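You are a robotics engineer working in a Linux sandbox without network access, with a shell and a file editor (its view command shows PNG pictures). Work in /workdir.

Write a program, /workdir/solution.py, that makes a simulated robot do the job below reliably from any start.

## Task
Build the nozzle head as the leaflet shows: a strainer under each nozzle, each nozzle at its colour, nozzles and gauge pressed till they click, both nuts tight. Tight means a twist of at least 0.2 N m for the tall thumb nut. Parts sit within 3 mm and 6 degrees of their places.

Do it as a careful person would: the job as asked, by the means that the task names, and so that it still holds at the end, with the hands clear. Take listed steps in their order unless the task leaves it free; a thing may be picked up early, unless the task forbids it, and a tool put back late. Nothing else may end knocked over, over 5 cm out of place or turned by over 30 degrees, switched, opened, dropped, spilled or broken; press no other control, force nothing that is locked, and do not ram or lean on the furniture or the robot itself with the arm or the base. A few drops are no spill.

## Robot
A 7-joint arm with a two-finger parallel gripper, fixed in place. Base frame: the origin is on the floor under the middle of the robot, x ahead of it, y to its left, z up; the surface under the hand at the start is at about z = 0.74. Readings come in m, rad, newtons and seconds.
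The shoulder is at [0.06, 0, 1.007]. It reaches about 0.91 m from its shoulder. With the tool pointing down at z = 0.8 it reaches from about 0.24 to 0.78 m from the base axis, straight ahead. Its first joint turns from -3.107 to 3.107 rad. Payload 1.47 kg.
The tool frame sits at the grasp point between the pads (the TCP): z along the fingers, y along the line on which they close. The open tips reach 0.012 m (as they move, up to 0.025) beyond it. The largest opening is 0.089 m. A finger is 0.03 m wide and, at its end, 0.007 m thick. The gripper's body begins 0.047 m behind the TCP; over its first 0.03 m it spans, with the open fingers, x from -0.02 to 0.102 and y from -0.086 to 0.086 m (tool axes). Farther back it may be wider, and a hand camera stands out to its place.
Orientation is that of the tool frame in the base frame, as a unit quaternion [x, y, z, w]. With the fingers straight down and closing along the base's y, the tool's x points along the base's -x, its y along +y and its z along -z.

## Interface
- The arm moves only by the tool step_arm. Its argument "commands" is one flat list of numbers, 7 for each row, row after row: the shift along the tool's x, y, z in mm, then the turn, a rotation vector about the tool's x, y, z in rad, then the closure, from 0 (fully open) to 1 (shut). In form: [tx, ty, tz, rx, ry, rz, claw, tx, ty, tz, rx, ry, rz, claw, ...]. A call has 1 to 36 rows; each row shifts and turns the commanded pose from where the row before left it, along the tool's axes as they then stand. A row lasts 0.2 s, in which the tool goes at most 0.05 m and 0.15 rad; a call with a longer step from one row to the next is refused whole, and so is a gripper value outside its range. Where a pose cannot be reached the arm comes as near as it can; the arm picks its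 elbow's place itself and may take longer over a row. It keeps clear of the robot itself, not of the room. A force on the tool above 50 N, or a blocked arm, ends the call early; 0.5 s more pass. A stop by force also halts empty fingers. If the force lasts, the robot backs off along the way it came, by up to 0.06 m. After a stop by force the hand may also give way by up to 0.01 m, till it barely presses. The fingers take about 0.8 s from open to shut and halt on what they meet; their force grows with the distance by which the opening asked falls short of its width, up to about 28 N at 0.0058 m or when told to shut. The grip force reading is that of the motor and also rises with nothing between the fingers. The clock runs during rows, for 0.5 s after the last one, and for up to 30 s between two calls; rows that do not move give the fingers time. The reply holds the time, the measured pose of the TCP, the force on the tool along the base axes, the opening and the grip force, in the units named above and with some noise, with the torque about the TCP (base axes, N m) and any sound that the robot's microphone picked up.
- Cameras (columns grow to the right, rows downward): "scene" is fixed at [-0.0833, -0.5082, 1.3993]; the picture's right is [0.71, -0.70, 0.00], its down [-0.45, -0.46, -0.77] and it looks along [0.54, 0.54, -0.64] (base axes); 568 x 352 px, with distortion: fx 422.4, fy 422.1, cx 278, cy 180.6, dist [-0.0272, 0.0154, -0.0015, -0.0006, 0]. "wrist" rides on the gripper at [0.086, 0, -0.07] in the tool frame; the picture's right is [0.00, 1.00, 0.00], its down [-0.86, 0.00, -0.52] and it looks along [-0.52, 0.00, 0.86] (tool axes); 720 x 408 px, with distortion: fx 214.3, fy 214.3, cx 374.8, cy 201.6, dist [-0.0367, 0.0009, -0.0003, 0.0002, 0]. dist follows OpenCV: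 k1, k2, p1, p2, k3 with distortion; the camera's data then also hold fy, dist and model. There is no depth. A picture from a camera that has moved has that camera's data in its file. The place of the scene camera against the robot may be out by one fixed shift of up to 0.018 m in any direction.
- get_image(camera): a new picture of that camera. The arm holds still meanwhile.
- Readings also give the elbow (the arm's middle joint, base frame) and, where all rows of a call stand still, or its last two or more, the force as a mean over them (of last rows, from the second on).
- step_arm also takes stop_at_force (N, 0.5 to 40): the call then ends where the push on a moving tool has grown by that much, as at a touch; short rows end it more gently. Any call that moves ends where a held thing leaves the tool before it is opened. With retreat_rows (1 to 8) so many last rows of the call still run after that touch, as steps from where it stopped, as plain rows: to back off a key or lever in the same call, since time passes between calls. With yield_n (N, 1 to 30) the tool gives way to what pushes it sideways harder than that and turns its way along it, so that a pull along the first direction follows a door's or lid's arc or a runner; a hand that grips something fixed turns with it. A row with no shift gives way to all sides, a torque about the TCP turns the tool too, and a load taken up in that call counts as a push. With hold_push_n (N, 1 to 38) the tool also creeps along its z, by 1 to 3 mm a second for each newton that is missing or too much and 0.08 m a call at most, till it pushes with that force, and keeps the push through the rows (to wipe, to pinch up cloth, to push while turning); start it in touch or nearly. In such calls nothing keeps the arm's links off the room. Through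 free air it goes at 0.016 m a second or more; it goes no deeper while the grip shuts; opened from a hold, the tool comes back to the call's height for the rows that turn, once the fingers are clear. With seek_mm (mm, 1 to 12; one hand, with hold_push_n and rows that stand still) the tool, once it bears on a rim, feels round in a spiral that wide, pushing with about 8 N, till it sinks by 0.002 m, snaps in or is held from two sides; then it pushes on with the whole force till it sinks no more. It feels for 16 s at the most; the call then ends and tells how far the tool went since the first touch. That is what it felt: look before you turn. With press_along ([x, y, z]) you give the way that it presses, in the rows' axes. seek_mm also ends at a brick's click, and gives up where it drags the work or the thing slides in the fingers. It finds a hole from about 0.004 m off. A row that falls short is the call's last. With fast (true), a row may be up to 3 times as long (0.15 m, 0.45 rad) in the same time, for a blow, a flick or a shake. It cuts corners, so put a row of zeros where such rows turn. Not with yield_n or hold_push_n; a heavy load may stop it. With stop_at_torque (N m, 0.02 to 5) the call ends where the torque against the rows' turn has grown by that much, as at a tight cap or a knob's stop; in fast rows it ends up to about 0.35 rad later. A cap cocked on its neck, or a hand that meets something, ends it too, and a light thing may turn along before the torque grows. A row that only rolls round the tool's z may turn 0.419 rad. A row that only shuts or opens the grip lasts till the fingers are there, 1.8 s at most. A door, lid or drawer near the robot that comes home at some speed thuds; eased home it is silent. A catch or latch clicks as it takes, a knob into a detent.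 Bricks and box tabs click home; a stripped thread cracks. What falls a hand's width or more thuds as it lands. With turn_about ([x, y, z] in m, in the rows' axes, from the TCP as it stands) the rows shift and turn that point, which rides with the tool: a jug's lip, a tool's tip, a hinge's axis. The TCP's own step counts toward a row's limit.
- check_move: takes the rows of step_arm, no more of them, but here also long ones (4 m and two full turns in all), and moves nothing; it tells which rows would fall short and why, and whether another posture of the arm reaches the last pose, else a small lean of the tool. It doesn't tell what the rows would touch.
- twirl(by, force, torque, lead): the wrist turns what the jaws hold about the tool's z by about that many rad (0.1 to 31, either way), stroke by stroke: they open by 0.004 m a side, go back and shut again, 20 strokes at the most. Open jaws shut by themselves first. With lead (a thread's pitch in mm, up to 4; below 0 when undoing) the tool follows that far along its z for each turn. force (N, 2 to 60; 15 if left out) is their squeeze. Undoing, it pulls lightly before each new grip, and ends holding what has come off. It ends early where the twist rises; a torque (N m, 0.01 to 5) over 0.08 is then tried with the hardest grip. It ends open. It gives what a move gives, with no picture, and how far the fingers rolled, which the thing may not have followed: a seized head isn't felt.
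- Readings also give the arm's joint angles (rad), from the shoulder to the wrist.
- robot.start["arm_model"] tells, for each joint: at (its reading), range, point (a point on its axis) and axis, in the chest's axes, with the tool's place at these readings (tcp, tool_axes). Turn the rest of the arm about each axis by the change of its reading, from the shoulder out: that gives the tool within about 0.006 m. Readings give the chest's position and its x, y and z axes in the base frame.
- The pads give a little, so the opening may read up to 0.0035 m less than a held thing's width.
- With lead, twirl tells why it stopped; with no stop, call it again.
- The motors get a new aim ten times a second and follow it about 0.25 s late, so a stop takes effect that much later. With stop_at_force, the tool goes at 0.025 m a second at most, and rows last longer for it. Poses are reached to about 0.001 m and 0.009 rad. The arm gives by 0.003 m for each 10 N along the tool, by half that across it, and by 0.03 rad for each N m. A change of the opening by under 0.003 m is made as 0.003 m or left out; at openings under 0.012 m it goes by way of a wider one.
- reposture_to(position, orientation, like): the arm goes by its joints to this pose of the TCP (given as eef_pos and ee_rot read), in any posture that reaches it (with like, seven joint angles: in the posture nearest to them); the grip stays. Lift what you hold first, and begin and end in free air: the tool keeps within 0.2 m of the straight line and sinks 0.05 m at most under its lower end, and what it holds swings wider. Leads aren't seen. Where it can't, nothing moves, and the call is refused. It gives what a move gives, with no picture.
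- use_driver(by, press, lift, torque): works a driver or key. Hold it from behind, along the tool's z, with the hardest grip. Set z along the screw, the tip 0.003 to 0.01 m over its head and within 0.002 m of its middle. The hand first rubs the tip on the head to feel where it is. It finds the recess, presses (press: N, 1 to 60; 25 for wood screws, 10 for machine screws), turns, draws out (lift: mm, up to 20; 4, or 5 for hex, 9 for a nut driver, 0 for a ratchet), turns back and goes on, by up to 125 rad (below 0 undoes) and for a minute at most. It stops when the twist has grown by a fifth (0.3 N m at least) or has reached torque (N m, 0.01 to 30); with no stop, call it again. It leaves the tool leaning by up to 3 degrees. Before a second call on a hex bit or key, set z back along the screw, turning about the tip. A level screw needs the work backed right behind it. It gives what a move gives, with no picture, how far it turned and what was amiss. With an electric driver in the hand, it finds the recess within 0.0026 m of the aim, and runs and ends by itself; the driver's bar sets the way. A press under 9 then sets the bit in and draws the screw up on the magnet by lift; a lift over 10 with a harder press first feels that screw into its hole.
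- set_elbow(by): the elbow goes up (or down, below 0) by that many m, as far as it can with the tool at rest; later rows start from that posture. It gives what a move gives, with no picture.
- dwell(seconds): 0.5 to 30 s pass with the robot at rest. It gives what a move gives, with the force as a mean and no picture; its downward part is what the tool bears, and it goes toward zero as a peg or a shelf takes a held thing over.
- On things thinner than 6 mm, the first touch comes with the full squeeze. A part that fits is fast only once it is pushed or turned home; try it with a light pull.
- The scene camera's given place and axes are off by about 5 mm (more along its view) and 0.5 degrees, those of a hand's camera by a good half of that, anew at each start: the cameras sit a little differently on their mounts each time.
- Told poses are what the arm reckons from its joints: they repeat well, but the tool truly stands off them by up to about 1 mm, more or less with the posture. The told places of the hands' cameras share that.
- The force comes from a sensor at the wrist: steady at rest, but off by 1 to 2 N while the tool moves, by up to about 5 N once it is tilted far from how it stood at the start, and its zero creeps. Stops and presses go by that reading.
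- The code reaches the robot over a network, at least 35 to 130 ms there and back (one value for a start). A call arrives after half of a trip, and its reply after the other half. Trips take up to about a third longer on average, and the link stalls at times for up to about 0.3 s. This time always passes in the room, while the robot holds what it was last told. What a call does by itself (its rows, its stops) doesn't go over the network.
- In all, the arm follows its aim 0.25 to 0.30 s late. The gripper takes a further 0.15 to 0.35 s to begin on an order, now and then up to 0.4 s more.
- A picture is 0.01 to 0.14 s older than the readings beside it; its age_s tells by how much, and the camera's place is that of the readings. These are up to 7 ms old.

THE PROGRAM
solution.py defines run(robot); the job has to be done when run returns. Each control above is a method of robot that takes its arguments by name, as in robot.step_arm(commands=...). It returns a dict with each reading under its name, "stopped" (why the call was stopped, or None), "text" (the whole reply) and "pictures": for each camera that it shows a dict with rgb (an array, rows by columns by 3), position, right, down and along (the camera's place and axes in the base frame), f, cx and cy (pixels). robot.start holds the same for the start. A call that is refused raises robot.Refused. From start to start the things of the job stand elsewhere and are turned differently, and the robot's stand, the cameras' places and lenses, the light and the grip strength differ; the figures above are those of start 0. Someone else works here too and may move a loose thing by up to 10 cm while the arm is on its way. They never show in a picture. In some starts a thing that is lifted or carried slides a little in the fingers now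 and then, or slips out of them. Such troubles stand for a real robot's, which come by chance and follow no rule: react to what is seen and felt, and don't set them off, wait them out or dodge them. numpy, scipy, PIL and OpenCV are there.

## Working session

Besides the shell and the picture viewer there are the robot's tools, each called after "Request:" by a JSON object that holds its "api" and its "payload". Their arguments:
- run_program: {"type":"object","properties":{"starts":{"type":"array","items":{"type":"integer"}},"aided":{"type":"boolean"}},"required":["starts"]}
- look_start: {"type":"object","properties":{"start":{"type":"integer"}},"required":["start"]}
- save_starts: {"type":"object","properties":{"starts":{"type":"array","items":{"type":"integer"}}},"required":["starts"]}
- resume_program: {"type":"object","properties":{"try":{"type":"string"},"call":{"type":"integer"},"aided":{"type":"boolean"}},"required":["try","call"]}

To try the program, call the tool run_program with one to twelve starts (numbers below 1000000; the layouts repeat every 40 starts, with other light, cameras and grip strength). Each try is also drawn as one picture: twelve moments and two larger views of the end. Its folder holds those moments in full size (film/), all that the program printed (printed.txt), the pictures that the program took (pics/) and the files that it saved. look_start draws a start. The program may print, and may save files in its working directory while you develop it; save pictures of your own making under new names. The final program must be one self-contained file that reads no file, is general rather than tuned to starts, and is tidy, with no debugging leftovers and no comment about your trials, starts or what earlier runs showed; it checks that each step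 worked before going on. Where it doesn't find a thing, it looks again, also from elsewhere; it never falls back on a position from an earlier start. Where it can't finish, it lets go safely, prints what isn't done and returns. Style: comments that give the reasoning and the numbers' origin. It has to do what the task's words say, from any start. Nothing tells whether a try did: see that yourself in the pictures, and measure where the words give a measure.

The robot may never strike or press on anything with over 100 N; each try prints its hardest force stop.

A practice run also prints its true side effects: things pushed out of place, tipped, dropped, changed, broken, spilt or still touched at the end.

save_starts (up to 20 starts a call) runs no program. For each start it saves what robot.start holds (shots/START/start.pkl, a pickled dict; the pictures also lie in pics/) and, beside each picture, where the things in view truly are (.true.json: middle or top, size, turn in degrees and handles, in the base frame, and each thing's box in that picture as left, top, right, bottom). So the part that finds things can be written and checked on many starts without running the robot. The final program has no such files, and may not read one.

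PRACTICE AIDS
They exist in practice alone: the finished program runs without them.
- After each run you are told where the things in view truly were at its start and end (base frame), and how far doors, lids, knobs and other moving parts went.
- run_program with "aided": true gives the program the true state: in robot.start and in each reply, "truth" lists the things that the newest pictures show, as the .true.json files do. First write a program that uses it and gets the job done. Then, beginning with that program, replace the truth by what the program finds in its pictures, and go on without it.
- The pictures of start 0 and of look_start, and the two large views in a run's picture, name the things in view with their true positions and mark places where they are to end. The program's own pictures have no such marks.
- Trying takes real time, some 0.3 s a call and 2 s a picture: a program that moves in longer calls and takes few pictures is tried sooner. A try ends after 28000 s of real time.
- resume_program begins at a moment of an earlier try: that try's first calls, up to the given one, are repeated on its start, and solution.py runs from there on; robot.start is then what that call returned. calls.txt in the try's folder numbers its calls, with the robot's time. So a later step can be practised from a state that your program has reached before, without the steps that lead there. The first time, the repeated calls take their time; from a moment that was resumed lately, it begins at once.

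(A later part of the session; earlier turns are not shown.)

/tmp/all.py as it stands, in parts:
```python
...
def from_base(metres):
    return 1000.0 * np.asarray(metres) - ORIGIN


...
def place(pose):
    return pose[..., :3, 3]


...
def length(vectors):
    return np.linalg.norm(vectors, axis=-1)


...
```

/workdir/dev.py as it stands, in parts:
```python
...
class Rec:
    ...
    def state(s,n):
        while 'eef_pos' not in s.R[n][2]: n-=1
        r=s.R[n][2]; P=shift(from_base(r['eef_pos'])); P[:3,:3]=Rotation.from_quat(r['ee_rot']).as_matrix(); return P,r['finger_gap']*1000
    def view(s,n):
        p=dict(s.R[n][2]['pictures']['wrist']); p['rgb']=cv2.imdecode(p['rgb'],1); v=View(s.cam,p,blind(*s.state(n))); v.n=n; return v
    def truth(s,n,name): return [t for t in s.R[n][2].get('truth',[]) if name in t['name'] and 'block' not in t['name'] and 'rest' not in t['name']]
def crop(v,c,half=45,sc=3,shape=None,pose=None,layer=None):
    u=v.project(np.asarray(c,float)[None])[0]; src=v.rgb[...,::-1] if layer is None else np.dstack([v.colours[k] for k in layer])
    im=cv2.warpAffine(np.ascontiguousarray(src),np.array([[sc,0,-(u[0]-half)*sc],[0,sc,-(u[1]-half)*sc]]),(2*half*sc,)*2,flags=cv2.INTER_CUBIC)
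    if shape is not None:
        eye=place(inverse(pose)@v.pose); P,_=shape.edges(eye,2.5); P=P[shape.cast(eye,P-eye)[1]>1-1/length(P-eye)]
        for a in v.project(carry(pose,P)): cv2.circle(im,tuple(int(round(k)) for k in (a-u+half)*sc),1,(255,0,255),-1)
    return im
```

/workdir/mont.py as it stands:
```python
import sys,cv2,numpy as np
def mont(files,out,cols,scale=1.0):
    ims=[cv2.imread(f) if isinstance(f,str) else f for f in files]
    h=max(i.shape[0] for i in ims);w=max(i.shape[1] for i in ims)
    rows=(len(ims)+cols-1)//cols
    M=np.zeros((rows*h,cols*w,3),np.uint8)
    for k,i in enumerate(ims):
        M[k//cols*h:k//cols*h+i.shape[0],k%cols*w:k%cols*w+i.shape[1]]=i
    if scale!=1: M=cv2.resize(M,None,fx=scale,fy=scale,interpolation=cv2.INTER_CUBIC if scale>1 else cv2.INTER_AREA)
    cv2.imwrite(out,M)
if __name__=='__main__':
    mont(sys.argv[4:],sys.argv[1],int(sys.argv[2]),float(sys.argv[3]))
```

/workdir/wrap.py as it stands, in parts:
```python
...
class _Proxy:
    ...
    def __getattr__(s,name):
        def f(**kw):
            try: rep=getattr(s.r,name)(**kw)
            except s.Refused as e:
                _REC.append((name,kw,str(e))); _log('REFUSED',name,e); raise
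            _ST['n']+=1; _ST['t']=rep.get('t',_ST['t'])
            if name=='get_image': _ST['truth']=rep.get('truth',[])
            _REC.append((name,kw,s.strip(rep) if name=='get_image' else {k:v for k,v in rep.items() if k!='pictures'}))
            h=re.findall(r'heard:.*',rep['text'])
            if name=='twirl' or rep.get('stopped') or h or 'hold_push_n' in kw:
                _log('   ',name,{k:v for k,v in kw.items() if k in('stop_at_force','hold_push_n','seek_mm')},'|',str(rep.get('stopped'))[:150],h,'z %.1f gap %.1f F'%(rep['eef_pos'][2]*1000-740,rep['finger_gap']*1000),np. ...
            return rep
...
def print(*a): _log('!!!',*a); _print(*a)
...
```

```bash
cd /workdir; sed -i "s/str(rep.get('stopped'))\[:150\]/re.sub(r'stopped in |the force on the tool changed by as much as was asked|; the commanded pose.*','',str(rep.get('stopped')))[:110]/" wrap.py; cut -c1-170 runs/019_start11/log.txt | grep -v step_arm | tail -n +12; cat > t25.py <<'E'
from dev import *
import re
r=Rec('019_start11'); ims=[]
for l in open(r.dir+'/log.txt'):
    m=re.match(r'\[ *(\d+).*(LYING|INVERTED) (.*)',l)
    if m:
        ns=[n for n in r.pics if n>int(m[1])][:4 if m[2]=='LYING' else 3]
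        for n in ns:
            v=r.view(n); P=r.state(n)[0]; t=min(r.truth(n,m[3]),key=lambda t:length(from_base(t['centre'])-place(P))); print(t['tilt'],end=' ')
            ims.append(crop(v,from_base(t['centre']),*{'strainer':(20,5),'thumb nut':(25,4),'gauge':(50,2)}[m[3]]))
mont(ims,'v/a.png',7,1)
E
python t25.py
```

```text
[ 48    57s] sightings strainer [(0.55, 464, 208, 13), (0.54, 518, 284, 13), (0.5, 530, 428, 13), (0.48, 368, 368, 13), (0.2, 460, 457, 6), (0.17, 300, 525, 6), (0.17, 49
[ 52    92s] recognise strainer 0.55 at [463. 208.  13.] tilt 0 err [ 0.2 -1.2  0. ] ttilt 0
[ 52    92s] Traceback (most recent call last):
  File "solution.py", line 1602, in _run
    job.find(part); _turn_to(job,part,deg(np.array([lie,-lie])))
                    ~~~~~~~~^^^^^^^^^^^^^^^^^^^^^^^^^^^^^^^^^^^^
  File "solution.py", line 1596, in _turn_to
    _log('turn',part.name,best[0],np.degrees(np.arccos(best[1].goal[2,2])))
                          ~~~~^^^
TypeError: 'NoneType' object is not subscriptable

[ 52    92s] recover
[ 58   100s] recognise thumb nut 0.87 at [228. -52.  13.] tilt 0 err [ 0.5 -0.2  0. ] ttilt 0
[ 58   100s] turn thumb nut 10.466348705471065 90.0
[ 61   104s]   follow thumb nut 0.86 moved [-0.8  0.   0. ] at [228. -52.  13.] tilt 0 err [-0.2 -0.2  0. ] ttilt 0
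[ 69   120s]   let go
[ 78   131s] recognise thumb nut 0.82 at [ 280. -371.   13.] tilt 90 err [-0.9 -1.2  0.2] ttilt 90 dyaw 88.5
[ 78   131s] LYING thumb nut
[ 88   144s] turn thumb nut 9.779111255595659 160.00000000000003
[ 91   148s]   follow thumb nut 0.69 moved [0.5 0.8 0. ] at [ 281. -370.   13.] tilt 90 err [-0.4 -0.4  0.2] ttilt 90 dyaw 89.1
[ 99   162s]   let go
[101   165s] INVERTED thumb nut
[114   180s] recognise gauge 0.00 at [ 248. -242.   20.] tilt 0 err [-1.  -2.5  0. ] ttilt 0
[114   180s] sightings gauge [(0.52, 233, -403, 20), (0.35, 611, -496, 20), (0.32, 585, -494, 20), (0.29, 773, -396, 20), (0.28, 635, -491, 16), (0.26, 553, -480, 16), (0
[119   190s] recognise gauge 0.00 at [ 240. -408.   16.] tilt 56 err [  -9.2 -167.8   -4. ] ttilt 0 dyaw 78.0
[125   198s] recognise gauge 0.17 at [ 600. -506.   16.] tilt 56 err [ 351. -266.   -4.] ttilt 0 dyaw 171.3
[129   201s] recognise gauge 0.20 at [ 574. -506.   16.] tilt 56 err [ 324.7 -265.8   -4. ] ttilt 0 dyaw 163.9
[166   235s] sightings gauge [(0.78, 249, -241, 20), (0.49, 755, -96, 16), (0.45, 647, -97, 20), (0.44, 845, -209, 16), (0.41, 790, -312, 28), (0.39, 355, -338, 16), (0.3
[170   245s] recognise gauge 0.58 at [ 250. -242.   20.] tilt 0 err [ 0.5 -2.   0. ] ttilt 0
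[170   245s] turn gauge 9.590137427872405 90.0
[173   249s]   follow gauge 0.92 moved [-1.5  1.8  0. ] at [ 248. -240.   20.] tilt 0 err [-1.  -0.2  0. ] ttilt 0
[182   266s]   let go
[191   279s] recognise gauge 0.54 at [ 401. -390.   20.] tilt 90 err [ 1.1 -1.2  0. ] ttilt 90 dyaw 87.8
[191   279s] LYING gauge
[202   295s] turn gauge 9.456575495404406 160.00000000000003
[207   301s]   follow gauge 0.54 moved [-0.7  0.5  0. ] at [ 400. -390.   20.] tilt 90 err [ 0.4 -0.7  0. ] ttilt 90 dyaw 92.4
[216   318s]   let go
[218   321s] INVERTED gauge
90 90 90 90 180 180 180 90 90 90 90 180 180 180 
```

View /workdir/v/a.png

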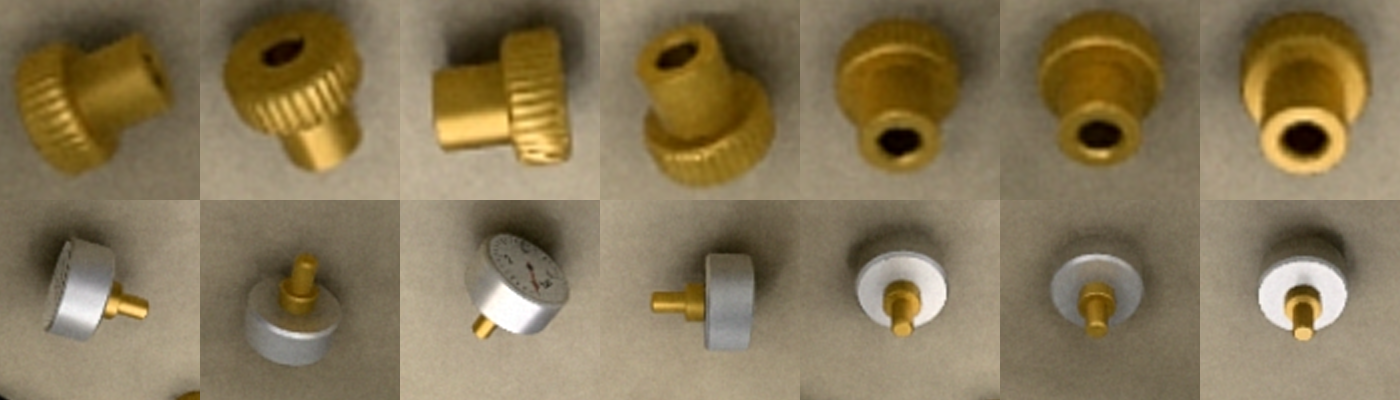

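```bash
cd /workdir && ls -la . src runs && cat build.sh && wc -l src/*
```

```text
.:
total 388
drwxr-xr-x 10 agent agent  4096 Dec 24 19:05 .
drwxr-xr-x 22 root  root   4096 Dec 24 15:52 ..
drwxr-xr-x  2 agent agent  4096 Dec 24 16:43 __pycache__
-rwxr-xr-x  1 agent agent   223 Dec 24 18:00 build.sh
-rw-r--r--  1 agent agent  1452 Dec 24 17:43 cal.pkl
-rw-r--r--  1 agent agent   200 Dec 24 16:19 cal0.npy
-rw-r--r--  1 agent agent  3096 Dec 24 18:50 dev.py
-rw-r--r--  1 agent agent  1417 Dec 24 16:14 e1.py
-rw-r--r--  1 agent agent  4067 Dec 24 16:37 e2.py
-rw-r--r--  1 agent agent  3175 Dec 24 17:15 e3.py
-rw-r--r--  1 agent agent  1726 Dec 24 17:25 e4.py
-rw-r--r--  1 agent agent  2730 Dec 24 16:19 fit0.py
-rw-r--r--  1 agent agent  2216 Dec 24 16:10 lib0.py
-rw-r--r--  1 agent agent  5141 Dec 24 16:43 lib1.py
-rw-r--r--  1 agent agent   612 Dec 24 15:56 mont.py
drwxr-xr-x  2 agent agent  4096 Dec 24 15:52 pics
drwxr-xr-x 28 agent agent  4096 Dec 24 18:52 runs
drwxr-xr-x 42 agent agent  4096 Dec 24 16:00 shots
-rw-r--r--  1 agent agent 81455 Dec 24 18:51 solution.py
drwxr-xr-x  2 agent agent  4096 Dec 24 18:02 src
drwxr-xr-x  2 agent agent  4096 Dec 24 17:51 src_v1
drwxr-xr-x  3 agent agent  4096 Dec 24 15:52 start0
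-rw-r--r--  1 agent agent  1953 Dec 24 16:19 t1.py
-rw-r--r--  1 agent agent  1502 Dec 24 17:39 t10.py
-rw-r--r--  1 agent agent   237 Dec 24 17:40 t11.py
-rw-r--r--  1 agent agent  1925 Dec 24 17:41 t12.py
-rw-r--r--  1 agent agent  1284 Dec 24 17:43 t13.py
-rw-r--r--  1 agent agent  1026 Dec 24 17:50 t14.py
-rw-r--r--  1 agent agent   510 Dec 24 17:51 t15.py
-rw-r--r--  1 agent agent  2172 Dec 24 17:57 t16.py
-rw-r--r--  1 agent agent  1157 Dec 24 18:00 t17.py
-rw-r--r--  1 agent agent  1417 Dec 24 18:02 t18.py
-rw-r--r--  1 agent agent   765 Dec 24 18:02 t19.py
-rw-r--r--  1 agent agent  1206 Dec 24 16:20 t2.py
-rw-r--r--  1 agent agent   870 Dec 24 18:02 t20.py
-rw-r--r--  1 agent agent   529 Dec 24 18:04 t21.py
-rw-r--r--  1 agent agent   631 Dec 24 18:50 t22.py
-rw-r--r--  1 agent agent   850 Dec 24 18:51 t23.py
-rw-r--r--  1 agent agent   465 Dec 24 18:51 t24.py
-rw-r--r--  1 agent agent   533 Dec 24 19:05 t25.py
-rw-r--r--  1 agent agent   557 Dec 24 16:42 t3.py
-rw-r--r--  1 agent agent  1329 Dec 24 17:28 t4.py
-rw-r--r--  1 agent agent  1245 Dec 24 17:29 t5.py
-rw-r--r--  1 agent agent   751 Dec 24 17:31 t6.py
-rw-r--r--  1 agent agent  1633 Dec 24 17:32 t7.py
-rw-r--r--  1 agent agent  2153 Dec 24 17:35 t8.py
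-rw-r--r--  1 agent agent   711 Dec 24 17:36 t9.py
-rw-r--r--  1 agent agent 93619 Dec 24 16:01 truth0.pkl
drwxr-xr-x  2 agent agent  4096 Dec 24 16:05 v
-rw-r--r--  1 agent agent  1615 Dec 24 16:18 vis0.py
-rw-r--r--  1 agent agent  4155 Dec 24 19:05 wrap.py
-rw-r--r--  1 agent agent  1016 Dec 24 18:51 x1.py

runs:
total 112
drwxr-xr-x 28 agent agent 4096 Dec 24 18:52 .
drwxr-xr-x 10 agent agent 4096 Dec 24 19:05 ..
drwxr-xr-x  3 agent agent 4096 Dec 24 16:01 003_start3
drwxr-xr-x  4 agent agent 4096 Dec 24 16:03 004_start0
drwxr-xr-x  4 agent agent 4096 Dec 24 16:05 005_start0
drwxr-xr-x  4 agent agent 4096 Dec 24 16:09 006_start0
drwxr-xr-x  4 agent agent 4096 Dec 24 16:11 007_start0
drwxr-xr-x  4 agent agent 4096 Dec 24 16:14 008_start0
drwxr-xr-x  4 agent agent 4096 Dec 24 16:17 009_start0
drwxr-xr-x  4 agent agent 4096 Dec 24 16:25 010_start0
drwxr-xr-x  4 agent agent 4096 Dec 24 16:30 011_start0
drwxr-xr-x  4 agent agent 4096 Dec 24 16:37 012_start0
drwxr-xr-x  4 agent agent 4096 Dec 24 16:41 013_start0
drwxr-xr-x  4 agent agent 4096 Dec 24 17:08 014_start0
drwxr-xr-x  4 agent agent 4096 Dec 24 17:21 015_start0
drwxr-xr-x  4 agent agent 4096 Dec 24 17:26 016_start1
drwxr-xr-x  4 agent agent 4096 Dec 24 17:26 016_start17
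drwxr-xr-x  4 agent agent 4096 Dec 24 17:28 016_start19
drwxr-xr-x  4 agent agent 4096 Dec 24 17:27 016_start20
drwxr-xr-x  4 agent agent 4096 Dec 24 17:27 016_start26
drwxr-xr-x  4 agent agent 4096 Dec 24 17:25 016_start28
drwxr-xr-x  4 agent agent 4096 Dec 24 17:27 016_start35
drwxr-xr-x  4 agent agent 4096 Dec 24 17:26 016_start36
drwxr-xr-x  4 agent agent 4096 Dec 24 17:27 016_start39
drwxr-xr-x  4 agent agent 4096 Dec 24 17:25 016_start6
drwxr-xr-x  3 agent agent 4096 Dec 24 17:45 017_start41
drwxr-xr-x  4 agent agent 4096 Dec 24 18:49 018_start0
drwxr-xr-x  4 agent agent 4096 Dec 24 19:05 019_start11

src:
total 92
drwxr-xr-x  2 agent agent  4096 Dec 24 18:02 .
drwxr-xr-x 10 agent agent  4096 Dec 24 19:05 ..
-rw-r--r--  1 agent agent  7067 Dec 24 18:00 a_geometry.py
-rw-r--r--  1 agent agent  7781 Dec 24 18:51 b_things.py
-rw-r--r--  1 agent agent 18405 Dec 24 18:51 c_vision.py
-rw-r--r--  1 agent agent  8569 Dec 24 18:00 d_arm.py
-rw-r--r--  1 agent agent 18707 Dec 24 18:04 e_world.py
-rw-r--r--  1 agent agent 15858 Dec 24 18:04 f_job.py
#!/bin/bash
cd /workdir; cat src/[0a-f]_*.py > solution.py
[ "$1" = dev ] && cat wrap.py >> solution.py
[ -n "$2" ] && cat $2 >> solution.py
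python -c "import ast;ast.parse(open('solution.py').read())" && wc -l solution.py
  172 src/a_geometry.py
  152 src/b_things.py
  338 src/c_vision.py
  172 src/d_arm.py
  329 src/e_world.py
  362 src/f_job.py
 1525 total
```

```bash
cd /workdir && cat src/a_geometry.py src/b_things.py
```

```text
import itertools
import re
from dataclasses import dataclass
from functools import cached_property

import cv2
import numpy as np
from scipy.sparse.csgraph import shortest_path
from scipy.spatial.transform import Rotation

# ----------------------------------------------------------------------------------------------
# Geometry. Lengths are in mm, in the base frame's axes, from the point of the table's plane that
# lies under the shoulder. A pose is a 4x4 matrix, and most helpers also take stacks of them.
# ----------------------------------------------------------------------------------------------

ORIGIN = np.array([60.0, 0.0, 740.0])
X, Y, Z = np.eye(3)
deg = np.radians


def from_base(metres):
    return 1000.0 * np.asarray(metres) - ORIGIN


def wrap(angle):
    return (angle + np.pi) % (2 * np.pi) - np.pi


def shift(offset):
    offset = np.asarray(offset, float)
    pose = np.tile(np.eye(4), offset.shape[:-1] + (1, 1))
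    pose[..., :3, 3] = offset
    return pose


def turn(axis, angle):
    """The pose that turns by the angle (or each of the angles) about a unit axis."""
    skew = np.zeros((4, 4))
    skew[:3, :3] = np.cross(np.eye(3), axis)
    angle = np.asarray(angle, float)[..., None, None]
    return np.eye(4) + np.sin(angle) * skew + (1 - np.cos(angle)) * (skew @ skew)


def place(pose):
    return pose[..., :3, 3]


def heading(vector):
    return np.arctan2(vector[..., 1], vector[..., 0])


def is_upright(pose):
    """Whether the pose's z axis is vertical, either way up."""
    return abs(pose[2, 2]) > 0.999


def carry(pose, points):
    """Points given in a pose's own frame, as seen from outside."""
    return points @ np.swapaxes(pose[..., :3, :3], -1, -2) + pose[..., None, :3, 3]


def inverse(pose):
    return np.linalg.inv(pose)


def length(vectors):
    return np.linalg.norm(vectors, axis=-1)


def grid(*axes):
    """Every combination of the values, as one flat array for each axis."""
    return [a.ravel() for a in np.meshgrid(*axes, indexing="ij")]


def nudge(pivot, dx, dy, dyaw):
    """A slide over the table, with a turn about the vertical through the pivot."""
    slide = np.stack(np.broadcast_arrays(dx, dy, 0.0), -1)
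    return shift(pivot + slide) @ turn(Z, dyaw) @ shift(-pivot)


def hand_down(azimuth, lean=0.0):
    """The tool pointing down, its camera looking toward the azimuth; a positive lean swings the
    fingers that way too, and so brings the camera lower."""
    return turn(Z, azimuth) @ turn(Y, np.pi - np.asarray(lean))


def rod(colour, radius, z0, z1, x=0.0, sharp=True):
    """An upright cylinder. Sharp solids are exact enough for their edges to be measured."""
    return colour, (x, 0.0, (z0 + z1) / 2), (radius, radius, (z1 - z0) / 2), True, sharp


def disc(colour, radius, z, x=0.0, sharp=True):
    """A thin patch on a face, such as a hole's mouth. Of two, the smaller one shows."""
    return rod(colour, radius, z - 0.1 / radius, z + 0.1 / radius, x, sharp)


def box(colour, xs, ys, zs, sharp=True):
    low, high = np.array([xs, ys, zs], float).T
    return colour, tuple((low + high) / 2), tuple((high - low) / 2), False, sharp


class Shape:
    """A union of coloured boxes and upright cylinders, for both seeing and avoiding a thing."""

    def __init__(self, *solids):
        self.solids = solids
        self.colour, self.centre, self.half, self.round, self.sharp = map(np.array, zip(*solids))
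        self.low = (self.centre - self.half).min(0)
        self.high = (self.centre + self.half).max(0)
        self.middle = (self.low + self.high) / 2
        self.radius = length(self.high - self.low) / 2
        self.frame = np.stack(grid(*np.linspace(self.low, self.high, 3).T), 1)  # points of its bounding box

    def distance(self, points):
        """The signed distance from points in the shape's frame to its surface."""
        offset = np.abs(points[:, None] - self.centre)
        out = offset - self.half
        radial = np.hypot(offset[..., 0], offset[..., 1]) - self.half[:, 0]
        out[..., 0] = np.where(self.round, radial, out[..., 0])
        out[..., 1] = np.where(self.round, -np.inf, out[..., 1])
        return (length(np.maximum(out, 0)) + np.minimum(out.max(-1), 0)).min(1)

    def cast(self, eye, rays):
        """For rays from the eye: the solid that each meets first (or -1), and after how many
        ray lengths."""
        start = np.reshape(eye, (-1, 1, 3)) - self.centre
        rays = np.where(np.abs(rays) < 1e-9, 1e-9, rays)[:, None]
        halfway, span = -start / rays, self.half / np.abs(rays)
        enter, leave = (halfway - span).max(-1), (halfway + span).min(-1)
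        flat = (rays[..., :2] ** 2).sum(-1)
        nearest = -(start * rays)[..., :2].sum(-1) / flat
        chord = nearest ** 2 - ((start[..., :2] ** 2).sum(-1) - self.half[:, 0] ** 2) / flat
        root = np.sqrt(np.maximum(chord, 0))
        enter = np.where(self.round, np.maximum(enter, nearest - root), enter)
        leave = np.where(self.round, np.minimum(leave, nearest + root), leave)
        enter = np.where(enter < leave, enter, np.inf)
        depth = enter.min(1)
        return np.where(np.isfinite(depth), enter.argmin(1), -1), depth

    def edges(self, eye, spacing):
        """Points on the rims, side outlines and box edges of the sharp solids, with tangents."""
        points, tangents = [], []

        def line(a, b):
            count = int(length(b - a) / (2 * spacing))
            points.append(a + np.outer((np.arange(count) + 0.5) / max(count, 1), b - a))
            tangents.append(np.tile((b - a) / length(b - a), (count, 1)))

        for centre, half, is_round in zip(*(a[self.sharp] for a in (self.centre, self.half, self.round))):
            if is_round:
                angles = np.linspace(0, 2 * np.pi, int(2 * np.pi * half[0] / spacing), endpoint=False)
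                spokes = turn(Z, angles)[:, :3, 0]
                for end in (1, -1) if half[2] > 0.1 else (1,):
                    points.append(centre + half[0] * spokes + end * half[2] * Z)
                    tangents.append(np.cross(Z, spokes))
                graze = np.arccos(min(1.0, half[0] / length((eye - centre)[:2])))
                for spoke in turn(Z, heading(eye - centre) + np.array([graze, -graze]))[:, :3, 0]:
                    line(centre + half * (spoke - Z), centre + half * (spoke + Z))
            else:
                for axis, a, b in itertools.product(range(3), (1, -1), (1, -1)):
                    if np.roll([1, a, b], axis)[2] < 0 and half[2] < 0.1:
                        continue
                    line(centre + half * np.roll([-1, a, b], axis), centre + half * np.roll([1, a, b], axis))
        return np.concatenate(points), np.concatenate(tangents)

    def lowest(self, pose):
        """The height of the lowest point of a level or round shape in a pose."""
        up = pose[..., 2, 2, None]
        rims = self.centre[:, 2] * up - self.half[:, 2] * np.abs(up)
        rims = rims - self.half[:, 0] * np.sqrt(np.maximum(1 - up ** 2, 0))
        return pose[..., 2, 3] + rims.min(-1)


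# ----------------------------------------------------------------------------------------------
# The things of the job. All sizes were measured in close, calibrated pictures of the hand camera.
# ----------------------------------------------------------------------------------------------

TABLE, DARK, GREY, WHITE, RED, GREEN, BLUE, YELLOW, SHADE, ANY = range(10)
NOZZLE_COLOURS = {"red": RED, "green": GREEN, "blue": BLUE, "yellow": YELLOW}

# The bar's frame: on the table, midway between the ports, x toward the gauge's socket.
PORTS = (-54.0, -18.0, 18.0, 54.0)
STUDS = (-94.0, 94.0)
SOCKET = 146.0
LABEL_Y, LABEL_Z = 22.0, 29.5
BAR = Shape(
    box(DARK, (-110, 166), (-36, 36), (0, 6.3)),
    box(SHADE, (-110, 166), (-22, 22), (6.3, 41.4), sharp=False), box(GREY, (-110, 166), (-22, 22), (41.4, 41.5)),
    box(YELLOW, (-126, -110), (-8, 8), (17, 33), sharp=False),
    box(RED, (-132, -126), (-7, 7), (18, 32), sharp=False),
    rod(YELLOW, 10, 41.5, 59, SOCKET), disc(DARK, 4.7, 59, SOCKET),
    *(solid for x in PORTS for solid in (rod(GREY, 8.3, 41.5, 46.2, x, sharp=False),
                                         disc(WHITE, 8.3, 46.2, x), disc(DARK, 6.25, 46.2, x))),
    *(solid for x in STUDS for solid in (rod(ANY, 7.5, 41.5, 48, x, sharp=False),
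                                         rod(ANY, 4, 48, 73, x, sharp=False))))
PLATE = Shape(box(SHADE, (-106, 106), (-18, 18), (0, 7.9), sharp=False), box(DARK, (-106, 106), (-18, 18), (7.9, 8)),
              *(disc(SHADE, 10.75, 8, x) for x in PORTS), *(disc(ANY, 4.5, 8, x) for x in STUDS))
LEAFLET = Shape(box(WHITE, (-210, 210), (0, 3), (0, 297)))  # A3, on its lower edge
LEAFLET_LEAN = turn(X, deg(-27))

# Round parts stand on their frame's origin, the way up in which they are fitted.
STRAINER = Shape(rod(WHITE, 5.8, 0, 4), rod(DARK, 5.7, 4, 22), rod(WHITE, 5.8, 22, 26), disc(DARK, 3.7, 26))
NUT = Shape(rod(YELLOW, 8.3, 0, 15), rod(YELLOW, 13.2, 15, 26), disc(DARK, 4.2, 26), disc(DARK, 4.2, 0))
GAUGE = Shape(rod(YELLOW, 4, 0, 14), rod(YELLOW, 7, 14, 21), rod(WHITE, 20, 21, 40), disc(WHITE, 18, 40))
# Its case is polished: while it stands, the side mirrors the table.
GAUGE_UPRIGHT = Shape(*GAUGE.solids[:2], rod(ANY, 20, 21, 40), disc(WHITE, 19.5, 40), disc(WHITE, 19.5, 21))


def nozzle_shape(colour):
    return Shape(rod(colour, 13, 0, 5.5), rod(colour, 10, 5.5, 28.5), disc(ANY, 8.5, 0),
                 rod(WHITE, 4, 28.5, 35), rod(WHITE, 2.5, 35, 41))


def dots(xs, ys):
    return np.stack(grid(xs, ys), 1).astype(float)


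def ring(radius):
    return radius * turn(Z, deg(np.arange(0, 360, 45)))[:, :2, 0]


def blob(colour, z, radius, weight=1.0):
    """Marks for a patch of colour of about that radius, with none of it around."""
    return [(colour, weight, z, ring(0.6 * radius)), (colour, -weight, z, ring(1.5 * radius + 5))]


# Marks tell Chart.peaks how a thing looks from above: colour, weight, height and points in plan
# about its middle. The bar's hold with or without the plate on it.
BAR_MARKS = [(TABLE, -1, 20, dots(np.linspace(-117, 139, 8), [-20, 20])),
             (TABLE, 1, 0, dots(np.linspace(-117, 139, 6), [-48, 48])),
             (WHITE, 0.5, 40, dots([103, 113, 143], [-15, 15])),
             (YELLOW, 1, 52, dots([123, 135], [-6, 6])), (YELLOW, 0.5, 20, dots([-138, -133], [0]))]
PLATE_MARKS = [(DARK, 1, 14, dots(np.linspace(-100, 100, 11), [-12, 12])),
               (DARK, -0.7, 14, dots(np.linspace(-100, 100, 6), [-25, 25])),
               (DARK, -0.3, 14, dots([-115, 115], [-10, 10]))]
LEAFLET_MARKS = [(TABLE, -1.5, 0, dots(np.linspace(-204, 204, 9), [5, 30, 70])),
                 (TABLE, 1, 0, dots(np.linspace(-204, 204, 9), [-6])),
                 (TABLE, 1, 0, dots([-218, 218], [5, 15, 25]))]


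def resting(shape, tilt, height=0.0):
    """A thing tilted by that angle, on a surface that high, with its middle over the origin."""
    pose = turn(Y, tilt) @ shift(-shape.middle)
    return shift((height - shape.lowest(pose)) * Z) @ pose


@dataclass(eq=False)
class Thing:
    name: str
    shape: Shape
    marks: list = ()            # one set for each way in which it can show on a chart
    rests: list = ()            # the poses in which it comes to rest
    upright: Shape = None       # how it looks when it stands, if that differs
    sure: float = 0.4           # the least score that counts as seen from near by
    width: float = 0.0          # between the pads
    shank: tuple = ()           # the stretch of its axis where it is that wide
    floor: float = 1.5          # the fingers keep above this height on it while it is fitted
    slant: float = 0.0          # how far the hand may lean while it is fitted
    topple: float = -1.0        # up to this tilt it rights itself when let go on the table
    seat_z: float = 0.0         # its height on the bar once fitted
    entry: float = 0.0          # how far above that it can first touch
    pose: np.ndarray = None     # where it was last seen
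    seat: np.ndarray = None     # its place in the bar's frame once fitted

    def look(self, pose):
        return self.upright if self.upright and is_upright(pose) else self.shape

    @property
    def is_round(self):
        return self.shape.round.all()

    @property
    def middle(self):
        return carry(self.pose, self.shape.middle[None])[0]

    @property
    def parking_tilts(self):
        """The tilts at which it may be let go on the table."""
        standing = np.unique(np.linspace(-self.topple, self.topple, 13)) if self.topple >= 0 else []
        return [*standing, *(sign * np.arccos(rest[2, 2]) for rest in self.rests if not is_upright(rest) for sign in (1, -1))]

    @property
    def spot(self):
        """The level frame on the table under its middle."""
        return shift(self.middle * (X + Y)) @ turn(Z, heading(self.pose[:3, 1]) - np.pi / 2)


def rests(shape, *tilts):
    return [resting(shape, deg(tilt)) for tilt in tilts]


# A strainer stands on the table or 8 mm up in its block, and the gauge's block holds it as high.
# The odd tilts are those at which two rims touch the table. A part topples when its middle passes
# over the rim of its foot: 24 degrees for a strainer, 27 for a nut, 35 for a nozzle, and the
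# gauge on its thin stem at once; a third is kept in hand.

def new_strainer():
    marks = [blob(WHITE, 26, 5.8) + blob(TABLE, 14, 5, -0.5),                   # standing on the table
             blob(WHITE, 34, 5.8) + [(DARK, 0.4, 16, ring(16))],                # in its block
             blob(TABLE, 6, 7, -1)]                                             # lying
    return Thing("strainer", STRAINER, marks, rests(STRAINER, 0, 90) + [resting(STRAINER, 0, 8)], sure=0.3,
                 width=11.6, shank=(0, 26), floor=15, slant=deg(36), topple=deg(16), seat_z=34, entry=12)


def new_nozzle(name):
    shape = nozzle_shape(NOZZLE_COLOURS[name])
    return Thing(name + " nozzle", shape, [blob(NOZZLE_COLOURS[name], 14, 11)], rests(shape, 0, 97), sure=0.5,
                 width=20, shank=(5.5, 28.5), topple=deg(23), seat_z=42.3, entry=18)


def new_plate():
    return Thing("keeper plate", PLATE, [PLATE_MARKS], [resting(PLATE, 0, 12), resting(PLATE, 0)], sure=0.25,
                 width=36, shank=(0, 8), floor=-3, slant=deg(11), topple=0.0, seat_z=48, entry=26)


def new_nut():
    return Thing("thumb nut", NUT, [blob(YELLOW, 20, 13)], rests(NUT, 0, 73, 90, 180), sure=0.5,
                 width=26.4, shank=(15, 26), floor=16.5, topple=deg(18), seat_z=56, entry=17)


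def new_gauge():
    return Thing("gauge", GAUGE, [blob(WHITE, 40, 18), blob(WHITE, 26, 14)],
                 rests(GAUGE, 0, 56, 90, 180) + [resting(GAUGE, 0, 8)], GAUGE_UPRIGHT, sure=0.4,
                 width=40, shank=(21, 40), slant=deg(59), seat_z=46, entry=13)
```

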